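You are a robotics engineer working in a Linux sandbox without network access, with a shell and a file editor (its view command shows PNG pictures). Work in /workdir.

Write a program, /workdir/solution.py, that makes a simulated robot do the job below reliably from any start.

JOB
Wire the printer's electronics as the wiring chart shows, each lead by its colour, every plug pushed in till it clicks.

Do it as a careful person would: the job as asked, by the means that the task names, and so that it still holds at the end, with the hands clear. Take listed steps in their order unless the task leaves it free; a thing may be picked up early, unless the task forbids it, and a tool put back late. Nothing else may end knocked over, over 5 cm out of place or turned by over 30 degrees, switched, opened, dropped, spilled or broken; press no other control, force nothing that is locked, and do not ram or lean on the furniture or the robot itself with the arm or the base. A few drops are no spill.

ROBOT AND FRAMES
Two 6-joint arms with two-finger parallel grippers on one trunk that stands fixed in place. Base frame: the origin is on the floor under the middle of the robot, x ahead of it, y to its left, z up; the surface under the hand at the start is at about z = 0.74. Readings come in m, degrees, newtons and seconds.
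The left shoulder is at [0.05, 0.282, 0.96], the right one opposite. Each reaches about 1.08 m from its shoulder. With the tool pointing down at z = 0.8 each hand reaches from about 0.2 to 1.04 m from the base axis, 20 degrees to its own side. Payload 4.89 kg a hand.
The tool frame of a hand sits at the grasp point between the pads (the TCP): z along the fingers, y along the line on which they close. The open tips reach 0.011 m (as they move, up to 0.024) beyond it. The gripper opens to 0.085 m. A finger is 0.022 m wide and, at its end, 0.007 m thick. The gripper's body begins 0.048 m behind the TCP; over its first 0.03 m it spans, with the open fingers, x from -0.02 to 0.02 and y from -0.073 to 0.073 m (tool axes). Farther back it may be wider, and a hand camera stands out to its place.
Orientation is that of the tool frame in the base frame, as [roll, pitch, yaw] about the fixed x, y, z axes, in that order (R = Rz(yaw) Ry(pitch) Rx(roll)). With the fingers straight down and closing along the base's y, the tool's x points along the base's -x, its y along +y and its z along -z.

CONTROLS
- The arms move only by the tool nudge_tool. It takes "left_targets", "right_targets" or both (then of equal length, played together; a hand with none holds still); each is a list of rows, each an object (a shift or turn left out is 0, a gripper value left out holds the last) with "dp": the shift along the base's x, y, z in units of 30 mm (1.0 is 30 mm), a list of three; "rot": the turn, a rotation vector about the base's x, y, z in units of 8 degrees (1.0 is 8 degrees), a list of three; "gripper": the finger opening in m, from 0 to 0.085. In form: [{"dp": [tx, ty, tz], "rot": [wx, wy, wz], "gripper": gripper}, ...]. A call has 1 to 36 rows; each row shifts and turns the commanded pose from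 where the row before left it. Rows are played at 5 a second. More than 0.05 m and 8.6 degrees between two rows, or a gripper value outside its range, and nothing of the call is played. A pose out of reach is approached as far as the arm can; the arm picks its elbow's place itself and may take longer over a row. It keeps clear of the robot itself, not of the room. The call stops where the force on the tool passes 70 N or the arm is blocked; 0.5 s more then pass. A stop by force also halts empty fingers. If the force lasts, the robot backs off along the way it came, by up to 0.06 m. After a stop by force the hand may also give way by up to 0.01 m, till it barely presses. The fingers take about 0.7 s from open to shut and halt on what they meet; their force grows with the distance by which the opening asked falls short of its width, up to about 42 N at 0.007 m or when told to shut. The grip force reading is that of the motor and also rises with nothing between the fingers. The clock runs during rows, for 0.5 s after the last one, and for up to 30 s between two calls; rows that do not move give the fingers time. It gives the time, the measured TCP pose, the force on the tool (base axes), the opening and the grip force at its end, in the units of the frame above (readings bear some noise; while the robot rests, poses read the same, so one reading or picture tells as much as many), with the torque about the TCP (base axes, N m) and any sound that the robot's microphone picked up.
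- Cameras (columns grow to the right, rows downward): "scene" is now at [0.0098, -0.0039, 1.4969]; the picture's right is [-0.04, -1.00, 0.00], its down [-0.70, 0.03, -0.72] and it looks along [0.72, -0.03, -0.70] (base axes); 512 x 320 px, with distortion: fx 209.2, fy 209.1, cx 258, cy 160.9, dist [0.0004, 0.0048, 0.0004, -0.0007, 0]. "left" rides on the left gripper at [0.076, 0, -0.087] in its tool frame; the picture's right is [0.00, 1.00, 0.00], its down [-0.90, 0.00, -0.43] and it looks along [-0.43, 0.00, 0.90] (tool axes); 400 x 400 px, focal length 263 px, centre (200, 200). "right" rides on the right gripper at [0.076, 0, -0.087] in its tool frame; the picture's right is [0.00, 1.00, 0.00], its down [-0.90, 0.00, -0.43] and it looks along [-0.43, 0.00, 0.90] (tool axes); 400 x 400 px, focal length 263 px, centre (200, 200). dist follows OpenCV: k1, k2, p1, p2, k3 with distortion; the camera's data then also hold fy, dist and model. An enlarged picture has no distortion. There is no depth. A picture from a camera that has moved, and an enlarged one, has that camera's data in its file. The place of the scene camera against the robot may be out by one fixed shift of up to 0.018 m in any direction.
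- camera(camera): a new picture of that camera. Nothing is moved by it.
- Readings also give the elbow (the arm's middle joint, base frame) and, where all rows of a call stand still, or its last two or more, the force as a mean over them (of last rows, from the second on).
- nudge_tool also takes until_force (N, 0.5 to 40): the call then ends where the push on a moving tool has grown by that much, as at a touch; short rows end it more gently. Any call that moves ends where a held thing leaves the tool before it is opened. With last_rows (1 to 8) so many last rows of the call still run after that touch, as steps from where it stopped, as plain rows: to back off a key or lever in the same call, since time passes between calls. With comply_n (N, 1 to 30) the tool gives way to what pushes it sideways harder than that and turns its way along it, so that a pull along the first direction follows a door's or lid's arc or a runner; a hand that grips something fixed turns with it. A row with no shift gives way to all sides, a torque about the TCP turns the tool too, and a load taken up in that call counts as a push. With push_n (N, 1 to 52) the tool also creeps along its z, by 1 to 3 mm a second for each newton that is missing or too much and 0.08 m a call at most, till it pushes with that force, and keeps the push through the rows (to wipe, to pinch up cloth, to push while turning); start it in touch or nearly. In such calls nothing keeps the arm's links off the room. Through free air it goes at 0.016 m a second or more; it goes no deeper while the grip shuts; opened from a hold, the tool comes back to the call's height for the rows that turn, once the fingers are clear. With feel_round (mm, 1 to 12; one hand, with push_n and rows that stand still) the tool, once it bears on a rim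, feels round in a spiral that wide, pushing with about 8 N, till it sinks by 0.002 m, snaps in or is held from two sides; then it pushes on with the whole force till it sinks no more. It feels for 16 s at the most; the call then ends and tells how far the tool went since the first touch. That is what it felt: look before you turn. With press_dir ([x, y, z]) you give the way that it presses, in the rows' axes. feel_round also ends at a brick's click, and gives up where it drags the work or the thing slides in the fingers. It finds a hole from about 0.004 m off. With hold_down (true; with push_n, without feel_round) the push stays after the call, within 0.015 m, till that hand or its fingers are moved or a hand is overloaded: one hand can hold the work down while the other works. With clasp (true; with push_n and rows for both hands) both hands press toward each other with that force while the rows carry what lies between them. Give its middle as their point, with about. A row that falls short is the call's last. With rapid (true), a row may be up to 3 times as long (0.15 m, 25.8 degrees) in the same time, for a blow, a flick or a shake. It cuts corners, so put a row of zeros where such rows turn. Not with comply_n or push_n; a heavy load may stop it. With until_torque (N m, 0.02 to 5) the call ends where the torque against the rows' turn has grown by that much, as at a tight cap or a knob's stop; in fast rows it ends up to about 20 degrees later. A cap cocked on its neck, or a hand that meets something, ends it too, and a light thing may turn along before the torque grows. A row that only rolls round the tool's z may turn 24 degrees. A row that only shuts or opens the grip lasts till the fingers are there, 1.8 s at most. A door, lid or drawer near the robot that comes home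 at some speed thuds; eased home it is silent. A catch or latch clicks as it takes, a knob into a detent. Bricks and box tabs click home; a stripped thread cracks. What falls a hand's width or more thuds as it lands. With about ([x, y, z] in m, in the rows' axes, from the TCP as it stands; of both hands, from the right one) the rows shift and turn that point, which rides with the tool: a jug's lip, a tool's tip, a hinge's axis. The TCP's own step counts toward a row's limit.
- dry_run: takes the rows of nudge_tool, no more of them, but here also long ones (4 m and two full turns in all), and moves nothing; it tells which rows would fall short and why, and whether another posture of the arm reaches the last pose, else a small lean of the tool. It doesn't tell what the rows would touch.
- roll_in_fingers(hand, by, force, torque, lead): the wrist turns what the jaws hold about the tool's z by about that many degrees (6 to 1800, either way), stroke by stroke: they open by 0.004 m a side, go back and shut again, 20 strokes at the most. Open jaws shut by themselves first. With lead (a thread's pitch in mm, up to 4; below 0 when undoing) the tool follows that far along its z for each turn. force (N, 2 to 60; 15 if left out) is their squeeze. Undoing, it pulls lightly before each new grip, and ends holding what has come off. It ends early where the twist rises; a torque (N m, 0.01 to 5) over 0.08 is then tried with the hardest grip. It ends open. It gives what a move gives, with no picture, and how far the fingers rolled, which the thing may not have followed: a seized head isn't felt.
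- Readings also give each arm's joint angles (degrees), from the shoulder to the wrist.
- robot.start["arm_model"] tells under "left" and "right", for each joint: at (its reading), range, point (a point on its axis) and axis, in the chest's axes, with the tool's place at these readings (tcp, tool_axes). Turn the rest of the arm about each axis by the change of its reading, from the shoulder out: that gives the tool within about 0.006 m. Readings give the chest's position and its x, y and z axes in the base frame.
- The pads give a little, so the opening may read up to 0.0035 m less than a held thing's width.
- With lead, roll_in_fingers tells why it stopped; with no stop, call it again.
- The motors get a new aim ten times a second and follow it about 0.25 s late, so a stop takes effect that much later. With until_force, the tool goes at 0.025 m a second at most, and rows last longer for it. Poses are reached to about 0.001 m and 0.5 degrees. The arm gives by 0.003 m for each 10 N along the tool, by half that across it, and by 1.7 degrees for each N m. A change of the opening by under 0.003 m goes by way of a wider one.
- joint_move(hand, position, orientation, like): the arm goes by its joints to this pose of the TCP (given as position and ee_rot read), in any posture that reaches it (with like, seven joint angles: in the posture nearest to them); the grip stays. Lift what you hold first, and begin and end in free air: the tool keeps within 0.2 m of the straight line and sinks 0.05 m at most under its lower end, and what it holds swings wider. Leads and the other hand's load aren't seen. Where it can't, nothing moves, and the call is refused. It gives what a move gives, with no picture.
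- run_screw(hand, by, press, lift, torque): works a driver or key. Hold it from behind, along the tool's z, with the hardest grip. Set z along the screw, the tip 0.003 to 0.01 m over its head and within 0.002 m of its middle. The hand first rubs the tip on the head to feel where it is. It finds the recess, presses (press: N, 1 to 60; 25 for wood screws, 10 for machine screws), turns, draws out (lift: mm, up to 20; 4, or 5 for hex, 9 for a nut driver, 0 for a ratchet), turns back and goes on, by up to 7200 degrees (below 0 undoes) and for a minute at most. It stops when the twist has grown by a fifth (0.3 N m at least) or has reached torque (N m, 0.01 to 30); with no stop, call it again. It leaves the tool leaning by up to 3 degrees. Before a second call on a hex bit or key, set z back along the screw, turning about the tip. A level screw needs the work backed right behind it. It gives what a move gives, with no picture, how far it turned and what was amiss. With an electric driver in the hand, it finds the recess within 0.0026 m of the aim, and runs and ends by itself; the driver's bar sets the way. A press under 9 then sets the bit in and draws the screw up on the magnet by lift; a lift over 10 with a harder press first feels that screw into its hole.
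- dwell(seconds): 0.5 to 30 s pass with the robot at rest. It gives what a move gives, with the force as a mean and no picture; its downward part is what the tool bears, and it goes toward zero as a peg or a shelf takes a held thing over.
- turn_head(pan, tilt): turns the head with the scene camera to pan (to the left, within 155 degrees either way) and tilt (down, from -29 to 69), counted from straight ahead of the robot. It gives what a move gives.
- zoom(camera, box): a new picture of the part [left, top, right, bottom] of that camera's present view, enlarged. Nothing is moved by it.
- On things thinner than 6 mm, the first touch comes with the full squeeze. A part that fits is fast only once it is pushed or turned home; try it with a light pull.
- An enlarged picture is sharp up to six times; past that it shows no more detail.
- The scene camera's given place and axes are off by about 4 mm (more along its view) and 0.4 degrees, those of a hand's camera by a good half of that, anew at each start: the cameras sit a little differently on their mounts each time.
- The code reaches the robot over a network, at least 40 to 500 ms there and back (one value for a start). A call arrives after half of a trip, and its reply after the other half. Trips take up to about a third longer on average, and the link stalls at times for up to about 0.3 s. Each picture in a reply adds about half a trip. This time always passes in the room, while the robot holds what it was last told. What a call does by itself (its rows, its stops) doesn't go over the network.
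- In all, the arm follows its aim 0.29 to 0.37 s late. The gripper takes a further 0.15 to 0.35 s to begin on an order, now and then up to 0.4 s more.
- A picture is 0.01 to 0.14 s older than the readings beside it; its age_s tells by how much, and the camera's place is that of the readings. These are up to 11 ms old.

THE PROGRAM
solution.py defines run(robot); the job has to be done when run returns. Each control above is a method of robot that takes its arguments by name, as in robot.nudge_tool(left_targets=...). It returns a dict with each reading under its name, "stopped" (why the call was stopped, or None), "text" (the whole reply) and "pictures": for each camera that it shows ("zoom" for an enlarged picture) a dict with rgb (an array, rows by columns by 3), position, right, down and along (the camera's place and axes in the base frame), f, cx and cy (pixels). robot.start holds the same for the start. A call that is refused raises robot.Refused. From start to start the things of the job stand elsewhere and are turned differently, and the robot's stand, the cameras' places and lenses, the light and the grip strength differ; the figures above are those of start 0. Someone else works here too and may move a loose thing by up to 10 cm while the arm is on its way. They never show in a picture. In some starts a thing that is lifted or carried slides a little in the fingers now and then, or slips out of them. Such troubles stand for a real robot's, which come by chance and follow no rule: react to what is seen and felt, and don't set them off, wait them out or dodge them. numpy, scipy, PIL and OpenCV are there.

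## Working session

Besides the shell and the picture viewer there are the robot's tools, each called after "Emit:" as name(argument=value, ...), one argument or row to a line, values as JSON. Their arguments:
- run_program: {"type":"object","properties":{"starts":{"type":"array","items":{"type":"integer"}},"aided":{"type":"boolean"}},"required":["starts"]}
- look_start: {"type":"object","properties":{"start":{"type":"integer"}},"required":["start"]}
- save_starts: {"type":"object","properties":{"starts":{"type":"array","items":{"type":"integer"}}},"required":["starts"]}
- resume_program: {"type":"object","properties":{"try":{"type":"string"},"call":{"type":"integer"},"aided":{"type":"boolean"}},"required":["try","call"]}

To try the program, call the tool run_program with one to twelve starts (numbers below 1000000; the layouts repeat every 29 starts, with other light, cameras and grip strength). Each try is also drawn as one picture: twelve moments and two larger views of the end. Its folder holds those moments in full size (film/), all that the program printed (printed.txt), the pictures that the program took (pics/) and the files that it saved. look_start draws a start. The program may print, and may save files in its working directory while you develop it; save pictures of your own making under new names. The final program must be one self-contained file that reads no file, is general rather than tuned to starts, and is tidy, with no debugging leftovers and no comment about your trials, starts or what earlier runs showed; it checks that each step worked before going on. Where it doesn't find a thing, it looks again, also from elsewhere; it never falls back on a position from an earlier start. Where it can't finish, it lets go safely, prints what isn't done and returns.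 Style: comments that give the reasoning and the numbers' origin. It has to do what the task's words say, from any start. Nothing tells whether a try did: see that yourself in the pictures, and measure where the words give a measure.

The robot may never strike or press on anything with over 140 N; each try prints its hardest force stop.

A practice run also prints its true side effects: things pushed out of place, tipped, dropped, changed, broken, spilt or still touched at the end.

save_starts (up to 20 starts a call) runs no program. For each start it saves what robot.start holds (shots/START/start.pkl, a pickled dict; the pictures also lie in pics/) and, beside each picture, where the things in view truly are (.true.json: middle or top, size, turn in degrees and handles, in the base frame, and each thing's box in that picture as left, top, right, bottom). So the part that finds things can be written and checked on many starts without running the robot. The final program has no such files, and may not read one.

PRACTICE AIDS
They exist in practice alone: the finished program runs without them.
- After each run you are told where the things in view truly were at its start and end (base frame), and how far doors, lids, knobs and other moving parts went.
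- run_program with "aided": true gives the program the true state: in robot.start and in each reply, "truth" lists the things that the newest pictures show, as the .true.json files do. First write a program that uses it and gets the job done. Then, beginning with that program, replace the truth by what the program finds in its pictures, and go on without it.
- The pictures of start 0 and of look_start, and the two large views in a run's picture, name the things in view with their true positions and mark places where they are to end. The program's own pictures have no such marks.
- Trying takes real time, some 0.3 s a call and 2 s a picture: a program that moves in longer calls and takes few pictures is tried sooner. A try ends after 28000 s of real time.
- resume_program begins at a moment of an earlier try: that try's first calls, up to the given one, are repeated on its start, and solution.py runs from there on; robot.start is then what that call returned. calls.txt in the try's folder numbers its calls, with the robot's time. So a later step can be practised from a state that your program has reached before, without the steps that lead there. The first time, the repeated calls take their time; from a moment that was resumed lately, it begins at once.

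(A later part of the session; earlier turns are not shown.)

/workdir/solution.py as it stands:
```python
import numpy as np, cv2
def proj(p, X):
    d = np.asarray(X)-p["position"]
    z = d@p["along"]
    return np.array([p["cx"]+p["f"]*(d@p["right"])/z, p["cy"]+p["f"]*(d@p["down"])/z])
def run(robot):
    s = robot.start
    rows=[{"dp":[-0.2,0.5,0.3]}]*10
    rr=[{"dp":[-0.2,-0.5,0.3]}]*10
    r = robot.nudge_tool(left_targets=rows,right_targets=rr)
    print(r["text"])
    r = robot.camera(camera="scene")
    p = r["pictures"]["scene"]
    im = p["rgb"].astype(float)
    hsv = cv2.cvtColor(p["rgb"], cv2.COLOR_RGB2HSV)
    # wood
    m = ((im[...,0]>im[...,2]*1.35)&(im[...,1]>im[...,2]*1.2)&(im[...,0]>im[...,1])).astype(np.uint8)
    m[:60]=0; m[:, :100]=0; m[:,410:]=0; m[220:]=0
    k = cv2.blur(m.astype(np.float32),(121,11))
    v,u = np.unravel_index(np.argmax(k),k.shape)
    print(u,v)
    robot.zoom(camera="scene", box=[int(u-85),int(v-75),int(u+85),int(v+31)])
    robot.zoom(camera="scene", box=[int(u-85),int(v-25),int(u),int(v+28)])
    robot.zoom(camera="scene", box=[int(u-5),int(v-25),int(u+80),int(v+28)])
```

View /workdir/pics/z.png

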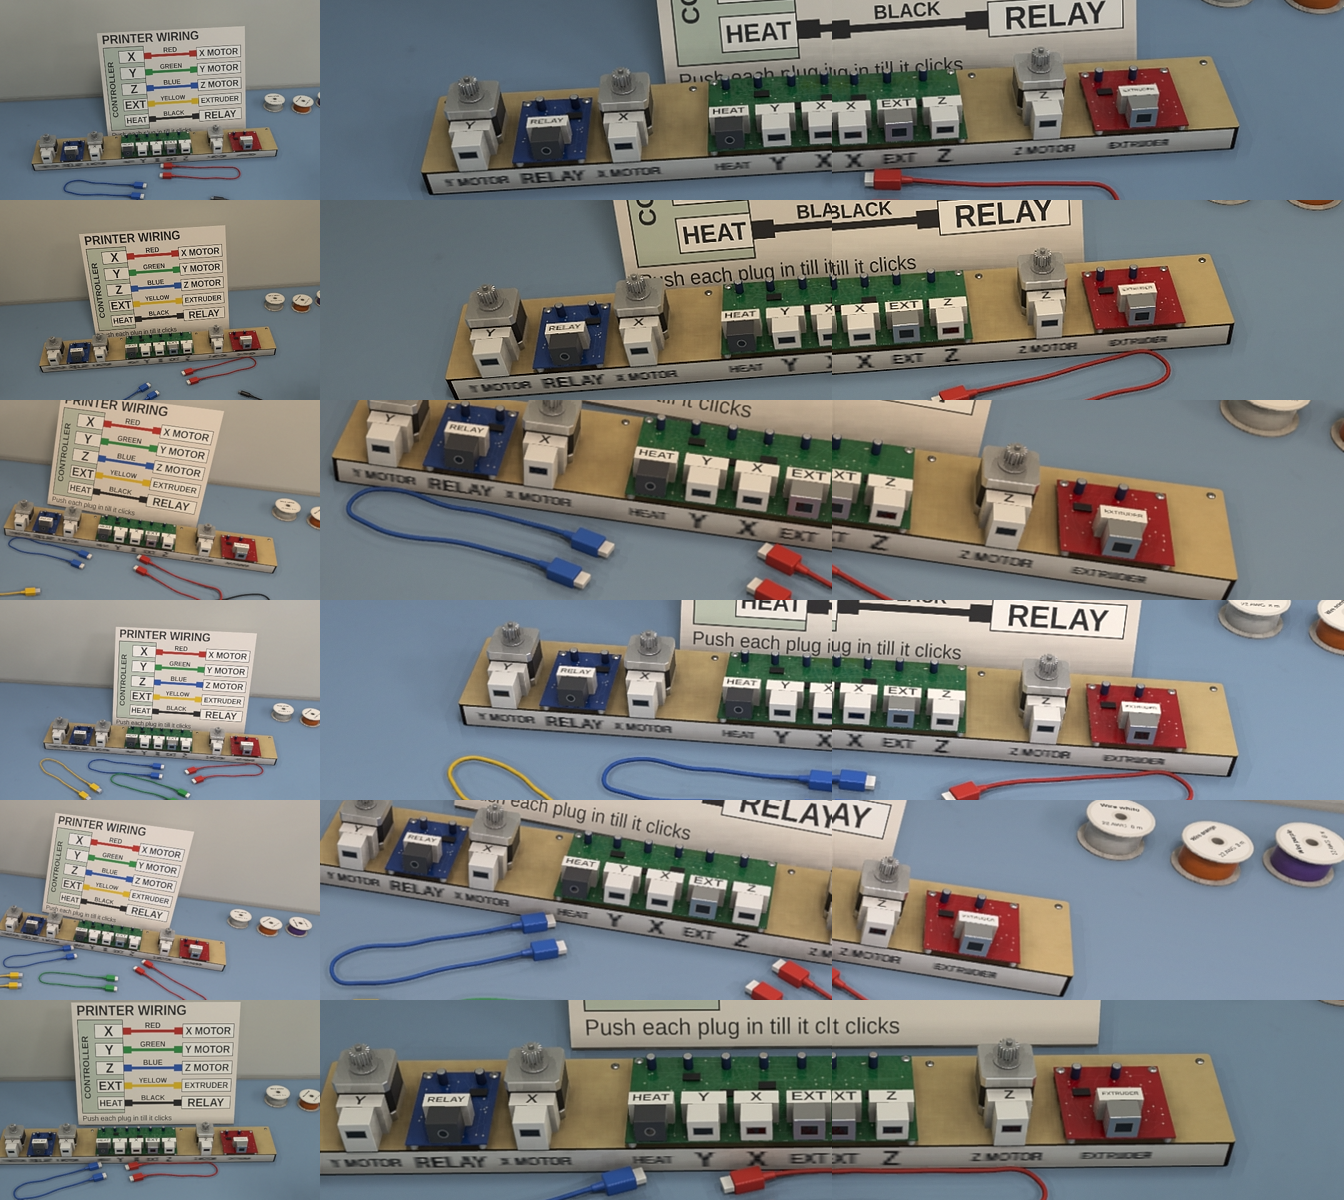

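View /workdir/pics/z2.png

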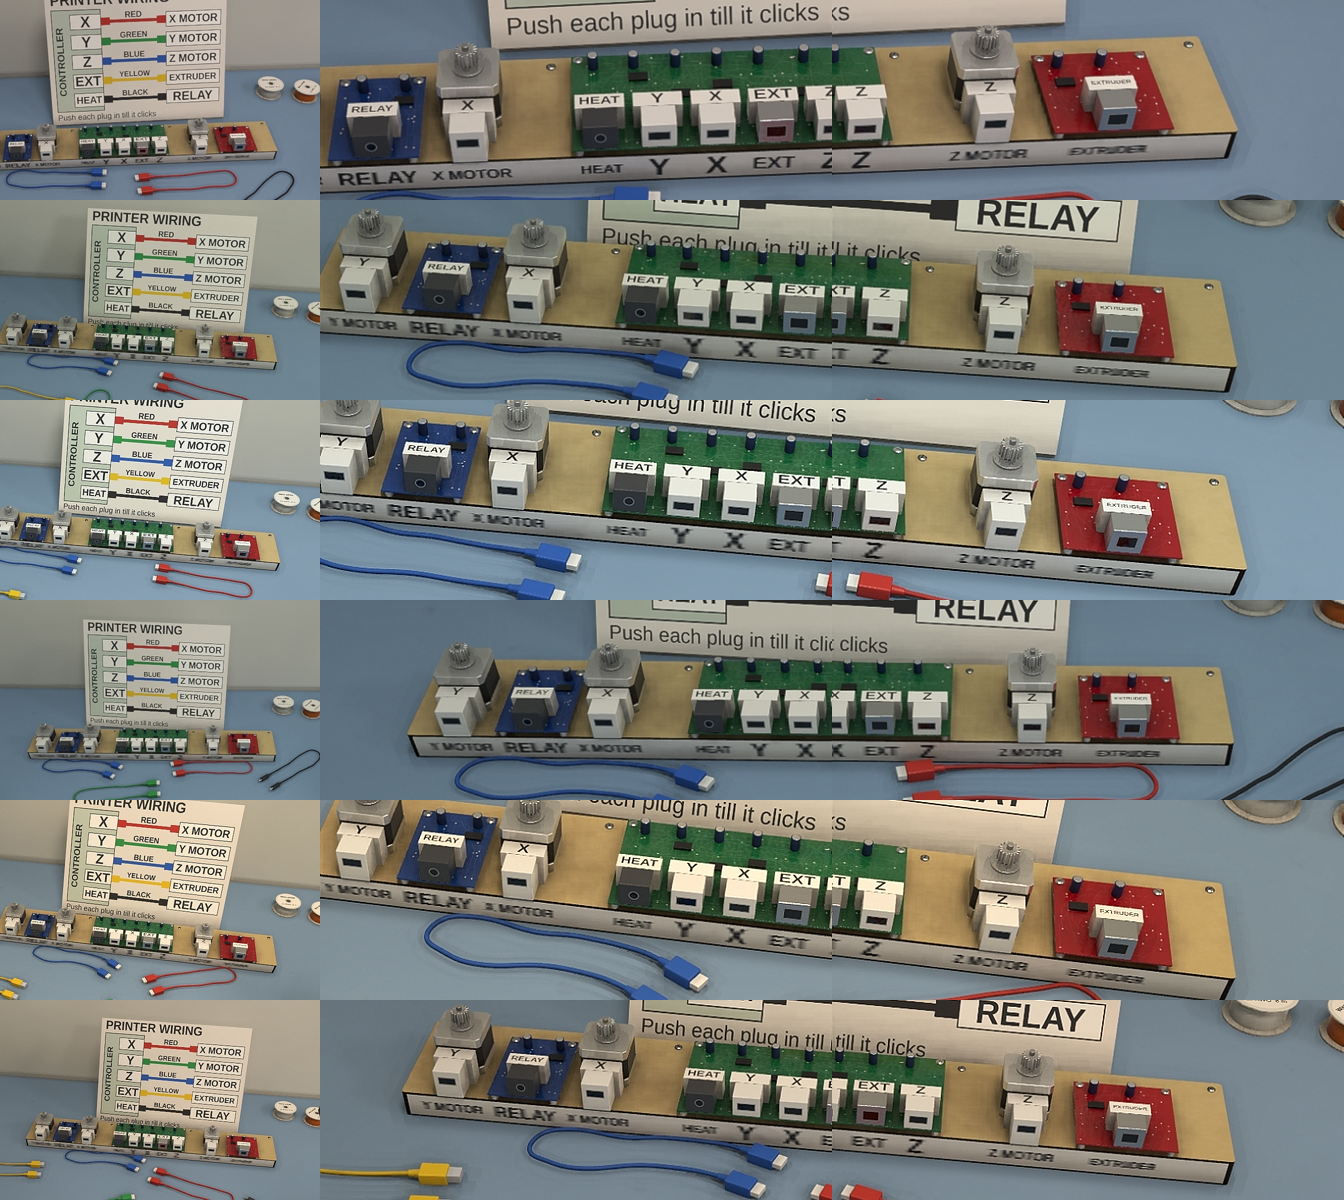

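```bash
mkdir -p /workdir/dev; cd /workdir/dev; cat > lib0.py <<'EOF'
import numpy as np, cv2, time, pickle
from scipy.spatial.transform import Rotation as Rot
LOG=open("log.txt","w")
def log(*a):
    print(*a,file=LOG); LOG.flush()
np.set_printoptions(precision=4,suppress=True,linewidth=200)
def Rz(d): return Rot.from_euler("z",d,degrees=True).as_matrix()
def Ry(d): return Rot.from_euler("y",d,degrees=True).as_matrix()
def Rx(d): return Rot.from_euler("x",d,degrees=True).as_matrix()
DOWN=np.diag([-1.,1,-1])
def proj(p,X):
    d=np.asarray(X,float)-p["position"]; z=d@p["along"]
    return np.stack([p["cx"]+p["f"]*(d@p["right"])/z,p["cy"]+p["f"]*(d@p["down"])/z],-1)
class Bot:
    def __init__(s,robot):
        s.r=robot; s.last=dict(robot.start); s.shots=[]
    def upd(s,r):
        s.last.update({k:v for k,v in r.items() if k!="pictures"}); return r
    def pos(s,h): return np.array(s.last[h+"_position"])
    def rot(s,h): return Rot.from_euler("xyz",s.last[h+"_ee_rot"],degrees=True).as_matrix()
    def move(s,h,p=None,R=None,grip=None,step=0.04,astep=8,rest=0,**kw):
        p0,R0=s.pos(h),s.rot(h)
        d=np.zeros(3) if p is None else np.asarray(p)-p0
        w=np.zeros(3) if R is None else np.degrees(Rot.from_matrix(R@R0.T).as_rotvec())
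        n=max(1,int(np.ceil(max(np.linalg.norm(d)/step,np.linalg.norm(w)/astep))))
        row={"dp":list(d/n/0.03),"rot":list(w/n/8)}
        if grip is not None: row["gripper"]=grip
        rows=[row]*n+[{"dp":[0,0,0]}]*rest
        t=time.time()
        for i in range(0,len(rows),36):
            r=s.upd(s.r.nudge_tool(**{h+"_targets":rows[i:i+36]},**kw))
            if r["stopped"]: break
        log("move",h,"t",r["t"],"real %.1f"%(time.time()-t),"->",s.pos(h),np.array(r[h+"_ee_rot"]),"err",None if p is None else (s.pos(h)-p)*1000,"F",r[h+"_wrist_force"],"open",r[h+"_opening"],r["stopped"])
        return r
    def shot(s,cam,box=None,tag=""):
        r=s.r.camera(camera=cam) if box is None else s.r.zoom(camera=cam,box=[int(round(b)) for b in box])
        s.upd(r)
        p=dict(list(r["pictures"].values())[0]); p["tag"]=tag; p["cam"]=cam
        if cam!="scene": p["tp"]=s.pos(cam); p["tR"]=s.rot(cam)
        s.shots.append(p); pickle.dump(s.shots,open("shots.pkl","wb"))
        return p
EOF
cat > util.py <<'EOF'
import numpy as np, cv2, json, glob, pickle
from PIL import Image, ImageDraw
np.set_printoptions(precision=4,suppress=True,linewidth=200)
def load(f):
    p={k:(np.array(v) if isinstance(v,list) else v) for k,v in json.load(open(f.replace('.png','.json'))).items()}
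    p['rgb']=np.array(Image.open(f).convert('RGB')); return p
def ray(p,u,v):
    return p['along']+p['right']*(u-p['cx'])/p['f']+p['down']*(v-p['cy'])/p['f']
def hit(p,u,v,z):
    r=ray(p,u,v); return p['position']+r*(z-p['position'][2])/r[2]
def proj(p,X):
    d=np.asarray(X,float)-p["position"]; z=d@p["along"]
    return np.stack([p["cx"]+p["f"]*(d@p["right"])/z,p["cy"]+p["f"]*(d@p["down"])/z],-1)
def sheet(ims,out,cols=4,size=None,labels=None):
    ims=[Image.fromarray(i) if isinstance(i,np.ndarray) else (Image.open(i) if isinstance(i,str) else i) for i in ims]
    if size: ims=[i.resize((int(i.size[0]*size/max(i.size)),int(i.size[1]*size/max(i.size))),Image.LANCZOS) for i in ims]
    w=max(i.size[0] for i in ims); h=max(i.size[1] for i in ims)
    W=Image.new('RGB',(w*min(cols,len(ims)),h*((len(ims)+cols-1)//cols)))
    for k,i in enumerate(ims):
        W.paste(i,(w*(k%cols),h*(k//cols)))
        ImageDraw.Draw(W).text((w*(k%cols)+3,h*(k//cols)+3),str(labels[k] if labels else k),fill=(255,255,0))
    W.save(out)
EOF
python3 - <<'EOF'
from util import *
p=load('../runs/003_start0/pics/004_zoom.png')
print(hit(p,30,187,.74),hit(p,330,192,.74), hit(p,27,210,.76),hit(p,27,295,.76), hit(p,136,228,.785),hit(p,243,226,.785))
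p=load('../runs/003_start0/pics/005_zoom.png')
print(hit(p,358,226,.74),hit(p,80,230,.74))
EOF
```

```text
[ 0.8818 -0.2663  0.74  ] [ 0.8879 -0.0084  0.74  ] [ 0.8863 -0.2666  0.76  ] [ 0.9942 -0.2734  0.76  ] [ 0.8773 -0.1773  0.785 ] [ 0.8752 -0.0937  0.785 ]
[0.8794 0.4256 0.74  ] [0.8867 0.0426 0.74  ]
```

```bash
cd /workdir/dev; cat > exp1.py <<'EOF'
def run(robot):
    b=Bot(robot)
    h="right"
    r=b.move("left",[0.5,0.45,1.1])
    log(list(r.keys()), r["text"], list(r.get("pictures",{}).keys()))
    for y in (-0.17,-0.02,0.10,0.25,0.38):
        if y>0.2 and h=="right":
            b.move(h,[0.55,-0.3,1.05],DOWN); h="left"
        b.move(h,[0.84,y,0.87],DOWN,rest=2)
        p=b.shot(h)
        u,v=proj(p,[0.9,y,0.78])
        b.shot(h,[u-90,v-90,u+90,v+90])
        b.move(h,[0.82,y,0.84],Ry(-35)@DOWN,rest=2)
        p=b.shot(h)
        u,v=proj(p,[0.9,y,0.78])
        b.shot(h,[u-90,v-90,u+90,v+90])
    # does the commanded pose persist?
    for i in range(4):
        r=b.upd(robot.nudge_tool(left_targets=[{"dp":[0,0,0]}]))
        log(b.pos(h),r["left_ee_rot"],r["t"])
    for i in range(4):
        r=b.upd(robot.nudge_tool(left_targets=[{"dp":[0,0,0.01]}]))
        log(b.pos(h),r["left_ee_rot"],r["t"])
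    for i in range(3):
        r=b.upd(robot.nudge_tool(left_targets=[{"dp":[-1.5,0,0]}]*2))
        log(b.pos(h),r["left_ee_rot"],r["t"])
        r=b.upd(robot.nudge_tool(left_targets=[{"dp":[1.5,0,0]}]*2))
        log(b.pos(h),r["left_ee_rot"],r["t"])
    r=b.upd(robot.dwell(seconds=1)); log(b.pos(h),r["left_ee_rot"],r["t"])
EOF
cat lib0.py exp1.py > ../solution.py
```

```text
(no output)
```

Emit:
run_program(
  starts=[0],
)

```text
start 0: the program ran to its end; ended at 48 s after 47 calls; force stops 0; side effects: none; picture: runs/005_start0/film.png
truly, at the start (base frame, m): red lead middle [0.708, -0.095, 0.743]; red plug middle [0.76, 0.007, 0.746], turned -37.0 degrees; red plug middle [0.792, -0.016, 0.746], turned -37.0 degrees; green lead middle [0.658, 0.145, 0.743]; green plug middle [0.657, 0.03, 0.746], turned -171.0 degrees; green plug middle [0.696, 0.037, 0.746], turned -171.0 degrees; blue lead middle [0.796, 0.171, 0.743]; blue plug middle [0.809, 0.057, 0.746], turned -164.0 degrees; blue plug middle [0.847, 0.068, 0.746], turned -164.0 degrees; yellow lead middle [0.766, 0.307, 0.743]; yellow plug middle [0.697, 0.214, 0.746], turned 153.0 degrees; yellow plug middle [0.732, 0.196, 0.746], turned 154.0 degrees; black lead middle [0.685, -0.206, 0.744]; black plug middle [0.61, -0.117, 0.746], turned 30.0 degrees; black plug middle [0.645, -0.099, 0.746], turned 28.0 degrees
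truly, at the end (base frame, m): red lead middle [0.708, -0.095, 0.743]; red plug middle [0.76, 0.007, 0.746], turned -37.0 degrees; red plug middle [0.792, -0.016, 0.746], turned -37.0 degrees; green lead middle [0.658, 0.145, 0.743]; green plug middle [0.657, 0.03, 0.746], turned -171.0 degrees; green plug middle [0.696, 0.037, 0.746], turned -171.0 degrees; blue lead middle [0.796, 0.171, 0.743]; blue plug middle [0.809, 0.057, 0.746], turned -164.0 degrees; blue plug middle [0.847, 0.068, 0.746], turned -164.0 degrees; yellow lead middle [0.766, 0.307, 0.743]; yellow plug middle [0.697, 0.214, 0.746], turned 153.0 degrees; yellow plug middle [0.732, 0.196, 0.746], turned 154.0 degrees; black lead middle [0.685, -0.206, 0.744]; black plug middle [0.61, -0.117, 0.746], turned 30.0 degrees; black plug middle [0.645, -0.099, 0.746], turned 28.0 degrees; wiring chart middle [1.116, 0.153, 0.873], turned -87.0 degrees
```

```bash
cd /workdir; d=$(ls -d runs/* | tail -1); cat $d/log.txt; cd dev; python3 -c "
from util import *
s=pickle.load(open('../$d/shots.pkl','rb'))
sheet([p['rgb'] for p in s],'../pics/z.png')"
```

```text
move left t 1.7 real 0.9 -> [0.5013 0.4511 1.1001] [-179.8    0.   180. ] err [1.3 1.1 0.1] F [0.7, -0.1, -0.3] open 0.0853 None
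['stopped', 'text', 't', 'left_position', 'left_ee_rot', 'left_wrist_force', 'left_wrist_torque', 'left_opening', 'left_grip_force', 'left_joint angles', 'left_elbow', 'right_position', 'right_ee_rot', 'right_wrist_force', 'right_wrist_torque', 'right_opening', 'right_grip_force', 'right_joint angles', 'right_elbow', "left joints allow a turn about the tool's z of", 'chest position', 'chest axes', 'head pan, tilt', 'pictures'] t: 1.7
left_position: [0.5013, 0.4511, 1.1001]
left_ee_rot: [-179.8, 0.0, 180.0]
left_wrist_force: [0.7, -0.1, -0.3]
left_wrist_torque: [-0.01, 0.02, 0.01]
left_opening: 0.0853
left_grip_force: 0.0
left_joint angles: [-21.8, -9.3, 0.0, 104.7, 95.4, 89.8, -21.8]
left_elbow: [-0.0009, 0.3889, 1.381]
right_position: [0.563, -0.1952, 1.0192]
right_ee_rot: [180.0, 0.0, -180.0]
right_wrist_force: [-0.4, 0.0, 0.5]
right_wrist_torque: [-0.02, 0.0, 0.03]
right_opening: 0.085
right_grip_force: 0.2
right_joint angles: [10.0, 8.3, 0.0, 99.5, 107.8, 90.0, 10.0]
right_elbow: [0.1193, -0.4013, 1.38]
left joints allow a turn about the tool's z of: [150.0, -190.0]
chest position: [0.0001, -0.0001, 0.96]
chest axes: [[1.0, 0.0001, 0.0], [-0.0001, 1.0, 0.0], [0.0, 0.0, 1.0]]
head pan, tilt: [-2.3, 44.1] []
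move right t 4.4 real 1.3 -> [ 0.8398 -0.1687  0.8709] [ 180.    0. -180.] err [-0.2  1.3  0.9] F [1.2, 0.4, -0.6] open 0.085 None
move right t 6.9 real 1.0 -> [ 0.8198 -0.1714  0.8386] [ 179.8   35.  -180. ] err [-0.2 -1.4 -1.4] F [1.1, 0.3, 0.6] open 0.085 None
move right t 9.3 real 1.1 -> [ 0.8399 -0.019   0.8691] [-179.7   -0.1  180. ] err [-0.1  1.  -0.9] F [0.3, 0.5, 0.1] open 0.085 None
move right t 11.8 real 1.0 -> [ 0.8196 -0.0205  0.8416] [ 179.9   35.2 -179.9] err [-0.4 -0.5  1.6] F [-0.2, -0.6, -0.9] open 0.085 None
move right t 14.1 real 1.2 -> [0.8365 0.0874 0.8662] [179.9   3.8 179.8] err [ -3.5 -12.6  -3.8] F [-0.5, -0.3, 0.1] open 0.085 None
move right t 16.5 real 1.0 -> [0.8207 0.0997 0.8406] [ 180.    34.9 -179.8] err [ 0.7 -0.3  0.6] F [-1.1, -0.5, -0.5] open 0.085 None
move right t 20.5 real 1.7 -> [ 0.549  -0.2997  1.0503] [-179.9    0.5  180. ] err [-1.   0.3  0.3] F [-0.1, 0.7, -0.7] open 0.085 None
move left t 24.0 real 2.2 -> [0.8365 0.2495 0.8684] [180.   0. 180.] err [-3.5 -0.5 -1.6] F [-0.1, -0.5, 0.7] open 0.0853 None
move left t 26.5 real 1.0 -> [0.8209 0.2511 0.8413] [-179.8   35.  -179.9] err [0.9 1.1 1.3] F [-0.4, 0.5, -0.6] open 0.0853 None
move left t 29.0 real 1.0 -> [0.8396 0.3788 0.8699] [180.   -0.1 180. ] err [-0.4 -1.2 -0.1] F [-0.1, 0.3, -0.2] open 0.0853 None
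move left t 31.4 real 1.0 -> [0.8212 0.3806 0.84  ] [-180.    35.1 -179.9] err [1.2 0.6 0. ] F [0.0, -0.8, 0.6] open 0.0853 None
[0.8212 0.3806 0.8399] [-180.0, 35.1, -179.9] 32.7
[0.8212 0.3806 0.8399] [-180.0, 35.1, -179.9] 33.6
[0.8212 0.3806 0.8399] [-180.0, 35.1, -179.9] 34.6
[0.8212 0.3806 0.8399] [-180.0, 35.1, -179.9] 35.5
[0.8212 0.3806 0.8399] [-180.0, 35.1, -179.9] 36.5
[0.8212 0.3806 0.8399] [-180.0, 35.1, -179.9] 37.4
[0.8212 0.3806 0.8399] [-180.0, 35.1, -179.9] 38.3
[0.8213 0.3804 0.8412] [-180.0, 35.1, -179.9] 39.2
[0.7309 0.3789 0.8423] [-180.0, 35.3, -179.9] 40.4
[0.8208 0.3787 0.8423] [180.0, 34.9, -180.0] 41.5
[0.7312 0.3807 0.8429] [-180.0, 35.3, -179.9] 42.6
[0.8217 0.3796 0.843 ] [180.0, 34.9, -180.0] 43.8
[0.7314 0.3813 0.8422] [-180.0, 35.3, -179.9] 44.9
[0.8211 0.3782 0.8446] [-180.0, 34.9, 180.0] 46.0
[0.8211 0.3786 0.8444] [180.0, 35.1, -179.9] 47.6
```

View /workdir/pics/z.png

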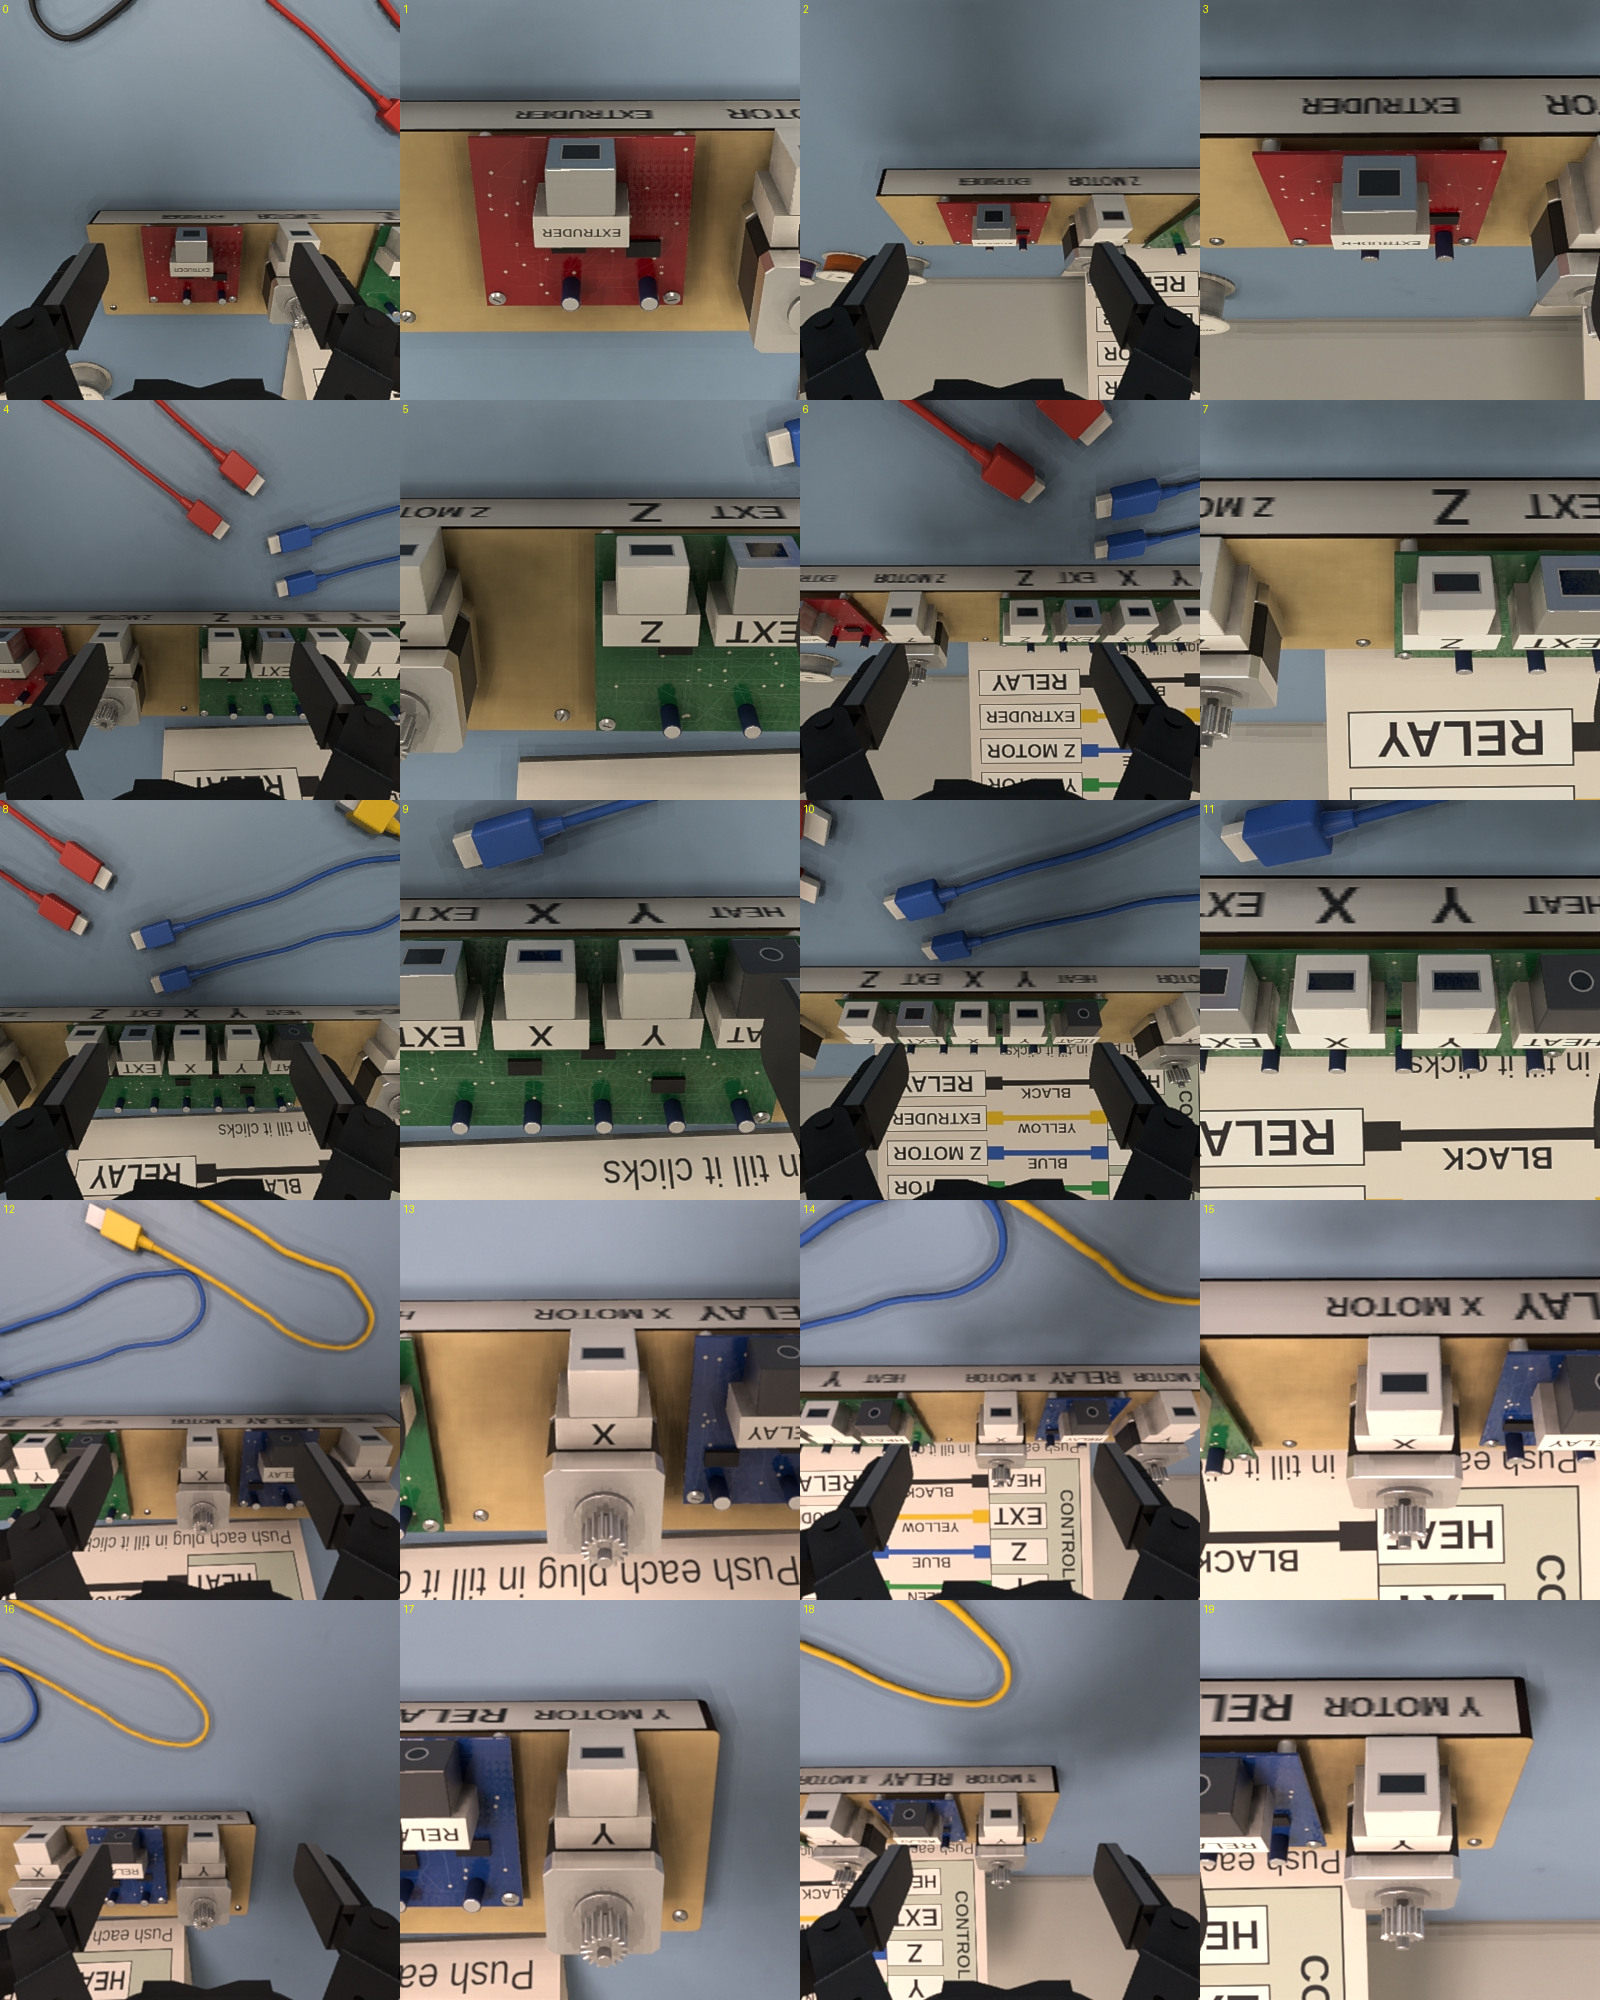

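```bash
cd /workdir/dev; python3 - <<'EOF'
from util import *
s=pickle.load(open('../runs/005_start0/shots.pkl','rb'))
def tri(obs):
    A=np.zeros((3,3));b=np.zeros(3)
    for p,u,v in obs:
        r=ray(p,u,v);r/=np.linalg.norm(r);M=np.eye(3)-np.outer(r,r);A+=M;b+=M@p['position']
    return np.linalg.solve(A,b)
print('EXTR',tri([(s[1],181,152),(s[3],179,183)]))
print('Z',tri([(s[5],252,150),(s[7],256,183)]))
print('X',tri([(s[9],140,156),(s[11],131,181)]))
print('Y',tri([(s[9],255,155),(s[11],257,182)]))
print('XM',tri([(s[13],203,153),(s[15],204,183)]))
print('YM',tri([(s[17],203,153),(s[19],202,184)]))
for p in s[:4]: print(p['tR'].T@(p['position']-p['tp']),p['tR'].T@p['along'],p['tR'].T@p['right'],p['f'],p['cx'],p['cy'])
for i in range(20):
    d=pickle.load(open(f'../shots/{i}/start.pkl','rb'))
    from scipy.spatial.transform import Rotation as Rot
    o=[]
    for h in('left','right'):
        R=Rot.from_euler('xyz',d[h+'_ee_rot'],degrees=True).as_matrix();p=d[h] if h in d else d['pictures'][h]
        o+=[R.T@(p['position']-d[h+'_position']),R.T@p['along'],p['f'],p.get('dist')]
    sc=d['scene']
    if i<8: print(i,*o,sc['f'],sc['position'])
EOF
```

```text
EXTR [ 0.8756 -0.1769  0.785 ]
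Z [ 0.8753 -0.002   0.7851]
X [0.8763 0.078  0.7845]
Y [0.8758 0.118  0.7851]
XM [0.8756 0.2511 0.7852]
YM [0.8757 0.3812 0.7856]
[ 0.0753 -0.0013 -0.0872] [-0.4297 -0.001   0.903 ] [-0.0016  1.      0.0005] 262.7 200.0 200.0
[ 0.0753 -0.0013 -0.0872] [-0.4299 -0.001   0.9029] [-0.0016  1.      0.0004] 583.9 200.0 77.8
[ 0.0753 -0.0011 -0.0872] [-0.4291 -0.0016  0.9033] [-0.001   1.      0.0012] 262.7 200.0 200.0
[ 0.0752 -0.001  -0.0871] [-0.429  -0.0016  0.9033] [-0.001   1.      0.0012] 583.9 193.3 146.7Traceback (most recent call last):
  File "<stdin>", line 22, in <module>
KeyError: 'scene'
```

```bash
cd /workdir/dev; cat > exp2.py <<'EOF'
def look(b,h,X,d,az,el,half=0.03):
    # camera at distance d from X, looking along azimuth az, el degrees down
    R=Rz(az)@Ry(-(90-el-25.45))@DOWN
    al=R@np.array([-0.43,0,0.903]); c=np.array(X)-al*d
    b.move(h,c-R@np.array([0.076,0,-0.087]),R,rest=1)
    p=b.shot(h); u,v=proj(p,X); w=max(34,half*p["f"]/d)
    return b.shot(h,[u-w,v-w,u+w,v+w])
def run(robot):
    b=Bot(robot)
    h="right"
    b.move("left",[0.5,0.45,1.1])
    for tilt in (0,25):
      for g in (0.0,0.012,0.016,0.024,0.032,0.045) if tilt==0 else (0.016,):
        b.move(h,[0.52,-0.25,0.775],Ry(-tilt)@DOWN,grip=g,rest=4)
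        r=b.move(h,[0.52,-0.25,0.745],step=0.002,until_force=2)
        log("TOUCH",tilt,g,r["right_opening"],b.pos(h)[2]-0.74,r["right_wrist_force"],r["text"].split("\n")[:2])
    b.move(h,[0.52,-0.25,0.85],DOWN,grip=0.085)
    for X,az in (([0.61,-0.117,0.746],120),([0.657,0.03,0.746],-81)):
        look(b,h,X,0.2,az-90 if az>0 else az+90,89)
        look(b,h,X,0.2,az-90 if az>0 else az+90,35)
    b.move(h,[0.52,-0.25,0.95],DOWN)
    h="left"
    X=[0.697,0.214,0.746]
    look(b,h,X,0.2,-27,89)
    look(b,h,X,0.2,-27,35)
    look(b,h,X,0.2,40,40)
    look(b,h,[0.657,0.03,0.746],0.2,-81,89)
EOF
cat lib0.py exp2.py > ../solution.py
cat > last.sh <<'EOF'
#!/bin/bash
ls -d /workdir/runs/* | tail -${1:-1}
EOF
chmod +x last.sh
```

```text
(no output)
```

Emit:
run_program(
  starts=[0],
  aided=true,
)

```text
start 0: the program ran to its end; ended at 59 s after 41 calls; force stops 0; side effects: none; picture: runs/006_start0/film.png
truly, at the start (base frame, m): red lead middle [0.708, -0.095, 0.743]; red plug middle [0.76, 0.007, 0.746], turned -37.0 degrees; red plug middle [0.792, -0.016, 0.746], turned -37.0 degrees; green lead middle [0.658, 0.145, 0.743]; green plug middle [0.657, 0.03, 0.746], turned -171.0 degrees; green plug middle [0.696, 0.037, 0.746], turned -171.0 degrees; blue lead middle [0.796, 0.171, 0.743]; blue plug middle [0.809, 0.057, 0.746], turned -164.0 degrees; blue plug middle [0.847, 0.068, 0.746], turned -164.0 degrees; yellow lead middle [0.766, 0.307, 0.743]; yellow plug middle [0.697, 0.214, 0.746], turned 153.0 degrees; yellow plug middle [0.732, 0.196, 0.746], turned 154.0 degrees; black lead middle [0.685, -0.206, 0.744]; black plug middle [0.61, -0.117, 0.746], turned 30.0 degrees; black plug middle [0.645, -0.099, 0.746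], turned 28.0 degrees
truly, at the end (base frame, m): red lead middle [0.708, -0.095, 0.743]; red plug middle [0.76, 0.007, 0.746], turned -37.0 degrees; red plug middle [0.792, -0.016, 0.746], turned -37.0 degrees; green lead middle [0.658, 0.145, 0.743]; green plug middle [0.657, 0.03, 0.746], turned -171.0 degrees; green plug middle [0.696, 0.037, 0.746], turned -171.0 degrees; blue lead middle [0.796, 0.171, 0.743]; blue plug middle [0.809, 0.057, 0.746], turned -164.0 degrees; blue plug middle [0.847, 0.068, 0.746], turned -164.0 degrees; yellow plug middle [0.732, 0.196, 0.746], turned 154.0 degrees; black lead middle [0.685, -0.206, 0.744]; black plug middle [0.61, -0.117, 0.746], turned 30.0 degrees; black plug middle [0.645, -0.099, 0.746], turned 28.0 degrees
```

```bash
cd /workdir/dev; d=$(./last.sh); grep TOUCH $d/log.txt; tail -12 $d/log.txt | cut -c1-150;  python3 -c "
from util import *
s=pickle.load(open('$d/shots.pkl','rb'))
sheet([p['rgb'] for p in s[1::2]],'../pics/z.png')"
```

```text
TOUCH 0 0.0 0.0 0.023700000000000054 [-0.4, -0.2, 0.8] ['t: 6.8', 'left_position: [0.5014, 0.4506, 1.0999]']
TOUCH 0 0.012 0.0121 0.024399999999999977 [0.5, 0.1, 0.2] ['t: 10.7', 'left_position: [0.5014, 0.4507, 1.0999]']
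TOUCH 0 0.016 0.0161 0.0242 [-0.2, 0.1, 0.2] ['t: 14.7', 'left_position: [0.5014, 0.4506, 1.1]']
TOUCH 0 0.024 0.0239 0.02429999999999999 [0.0, -1.1, -0.2] ['t: 18.6', 'left_position: [0.5014, 0.4506, 1.0999]']
TOUCH 0 0.032 0.0319 0.023399999999999976 [-0.3, 0.7, 0.4] ['t: 22.5', 'left_position: [0.5014, 0.4506, 1.0999]']
TOUCH 0 0.045 0.0448 0.02210000000000001 [0.6, 0.0, 0.0] ['t: 26.7', 'left_position: [0.5014, 0.4506, 1.1]']
TOUCH 25 0.016 0.016 0.026499999999999968 [0.3, 0.6, 0.0] ['t: 31.0', 'left_position: [0.5014, 0.4506, 1.0999]']
move right t 31.0 real 1.1 -> [ 0.5209 -0.2503  0.7665] [-179.9   24.7 -179.9] err [ 0.9 -0.3 21.5] F [0.3, 0.6, 0.0] open 0.016 stopped in row 7 (rig
TOUCH 25 0.016 0.016 0.026499999999999968 [0.3, 0.6, 0.0] ['t: 31.0', 'left_position: [0.5014, 0.4506, 1.0999]']
move right t 32.5 real 1.7 -> [ 0.5197 -0.2492  0.8516] [ 179.8    0.3 -179.9] err [-0.3  0.8  1.6] F [0.0, 0.6, -0.3] open 0.0849 None
move right t 34.4 real 1.1 -> [ 0.6335 -0.105   0.8338] [-179.8  -24.5 -150.3] err [-2.167  -2.8189 -1.5452] F [0.1, 0.6, 0.5] open 0.0849 None
move right t 37.1 real 2.1 -> [ 0.5642 -0.1422  0.8226] [ 179.9   29.4 -150.2] err [1.7112 2.2306 0.1068] F [0.7, 0.6, 0.5] open 0.0849 None
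move right t 39.9 real 1.9 -> [0.6853 0.0343 0.8345] [-179.9  -24.4 -170.7] err [-0.9728 -0.3364 -0.8452] F [-0.1, -0.5, 0.0] open 0.0849 None
move right t 42.6 real 2.2 -> [0.6041 0.0211 0.8238] [ 179.8   29.7 -171. ] err [ 1.2857 -0.3178  1.3068] F [0.1, 0.1, 0.9] open 0.0849 None
move right t 45.5 real 2.3 -> [ 0.5203 -0.2486  0.9497] [-180.     0.   179.8] err [ 0.3  1.4 -0.3] F [0.5, -0.3, 0.3] open 0.0849 None
move left t 48.6 real 2.8 -> [0.7221 0.2011 0.8323] [-179.8  -24.4  152.9] err [-1.3074  0.5552 -3.0452] F [0.5, 0.5, 0.2] open 0.0853 None
move left t 51.3 real 1.7 -> [0.6508 0.2391 0.8258] [-180.    29.4  153.1] err [2.6817 0.1935 3.3068] F [-0.1, 1.4, -0.5] open 0.0853 None
move left t 54.3 real 2.3 -> [0.658  0.1827 0.8264] [-179.9   24.7 -139.8] err [-2.2409 -0.4555 -0.5836] F [0.2, 0.6, -0.5] open 0.0853 None
move left t 58.8 real 2.9 -> [0.6615 0.001  0.8354] [180.  -24.4  98.8] err [-0.1364  0.2728  0.0548] F [-0.7, -0.4, 0.1] open 0.0853 None
```

View /workdir/pics/z.png

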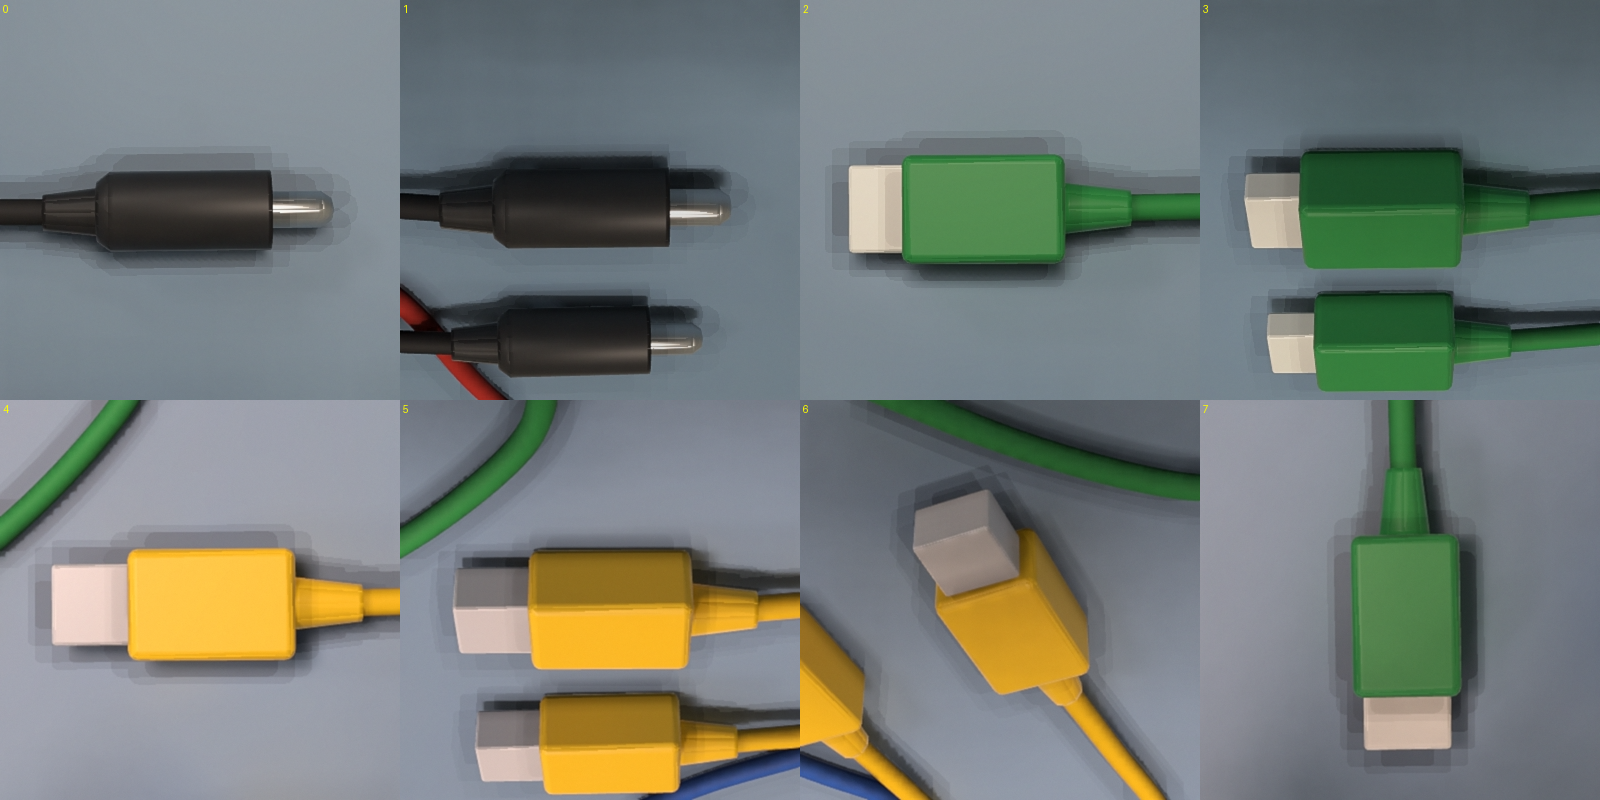

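```bash
cd /workdir/dev; cat > exp3.py <<'EOF'
def run(robot):
    b=Bot(robot)
    h="left"
    R=Ry(-20)@DOWN
    b.move(h,[0.84,0.2,0.82],R,rest=2)
    p0=b.pos(h); cmd=np.zeros(3)
    def go(ds,rest=0,**kw):
        nonlocal cmd
        rows=[{"dp":list(np.array(d)/30.)} for d in ds]+[{"dp":[0,0,0]}]*rest
        pb=b.pos(h)
        r=b.upd(robot.nudge_tool(left_targets=rows,**kw)); cmd=cmd+np.sum(ds,0)
        log(np.sum(ds,0),len(ds),rest,"moved",np.round((b.pos(h)-pb)*1000,1),"cumerr",np.round((b.pos(h)-p0)*1000-cmd,1),r["left_ee_rot"],r["t"])
    for i in range(8): go([[0,0.4,0]])
    for i in range(8): go([[0,-0.4,0]])
    for i in range(4): go([[0,0,0.7]])
    for i in range(4): go([[0,0,-0.7]])
    for i in range(3): go([[0,2,0]],2)
    for i in range(3): go([[0,-2,0]],2)
    for i in range(3): go([[0,0,2]],2)
    for i in range(3): go([[0,0,-2]],2)
    for i in range(3):
        go([[2,0,0]]*5,2); go([[-2,0,0]]*5,2)
    for i in range(3):
        go([[0,-4,0],[0,0,0],[0,1,0],[0,1,0],[0,1,0],[0,1.3,0]],2)
    for i in range(3):
        go([[0,-4,0],[0,0,0],[0,1,0],[0,1,0],[0,1,0],[0,1,0]],2)
    for i in range(2):
        go([[0,-40,0]],2);go([[0,40,0]],2)
    go([[0,0,0]],15)
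    for i in range(2):
        go([[2,0,0]]*5,0,until_force=20); go([[-2,0,0]]*5,0,until_force=20)
EOF
cat lib0.py exp3.py > ../solution.py
```

```text
(no output)
```

Emit:
run_program(
  starts=[0],
  aided=true,
)

```text
start 0: the program ran to its end; ended at 85 s after 58 calls; force stops 0; side effects: none; picture: runs/007_start0/film.png
truly, at the start (base frame, m): red lead middle [0.708, -0.095, 0.743]; red plug middle [0.76, 0.007, 0.746], turned -37.0 degrees; red plug middle [0.792, -0.016, 0.746], turned -37.0 degrees; green lead middle [0.658, 0.145, 0.743]; green plug middle [0.657, 0.03, 0.746], turned -171.0 degrees; green plug middle [0.696, 0.037, 0.746], turned -171.0 degrees; blue lead middle [0.796, 0.171, 0.743]; blue plug middle [0.809, 0.057, 0.746], turned -164.0 degrees; blue plug middle [0.847, 0.068, 0.746], turned -164.0 degrees; yellow lead middle [0.766, 0.307, 0.743]; yellow plug middle [0.697, 0.214, 0.746], turned 153.0 degrees; yellow plug middle [0.732, 0.196, 0.746], turned 154.0 degrees; black lead middle [0.685, -0.206, 0.744]; black plug middle [0.61, -0.117, 0.746], turned 30.0 degrees; black plug middle [0.645, -0.099, 0.746], turned 28.0 degrees
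truly, at the end (base frame, m): red lead middle [0.708, -0.095, 0.743]; red plug middle [0.76, 0.007, 0.746], turned -37.0 degrees; red plug middle [0.792, -0.016, 0.746], turned -37.0 degrees; green lead middle [0.658, 0.145, 0.743]; green plug middle [0.657, 0.03, 0.746], turned -171.0 degrees; green plug middle [0.696, 0.037, 0.746], turned -171.0 degrees; blue lead middle [0.796, 0.171, 0.743]; blue plug middle [0.809, 0.057, 0.746], turned -164.0 degrees; blue plug middle [0.847, 0.068, 0.746], turned -164.0 degrees; yellow lead middle [0.766, 0.307, 0.743]; yellow plug middle [0.697, 0.214, 0.746], turned 153.0 degrees; yellow plug middle [0.732, 0.196, 0.746], turned 154.0 degrees; black lead middle [0.685, -0.206, 0.744]; black plug middle [0.61, -0.117, 0.746], turned 30.0 degrees; black plug middle [0.645, -0.099, 0.746], turned 28.0 degrees; wiring chart middle [1.116, 0.153, 0.873], turned -87.0 degrees
```

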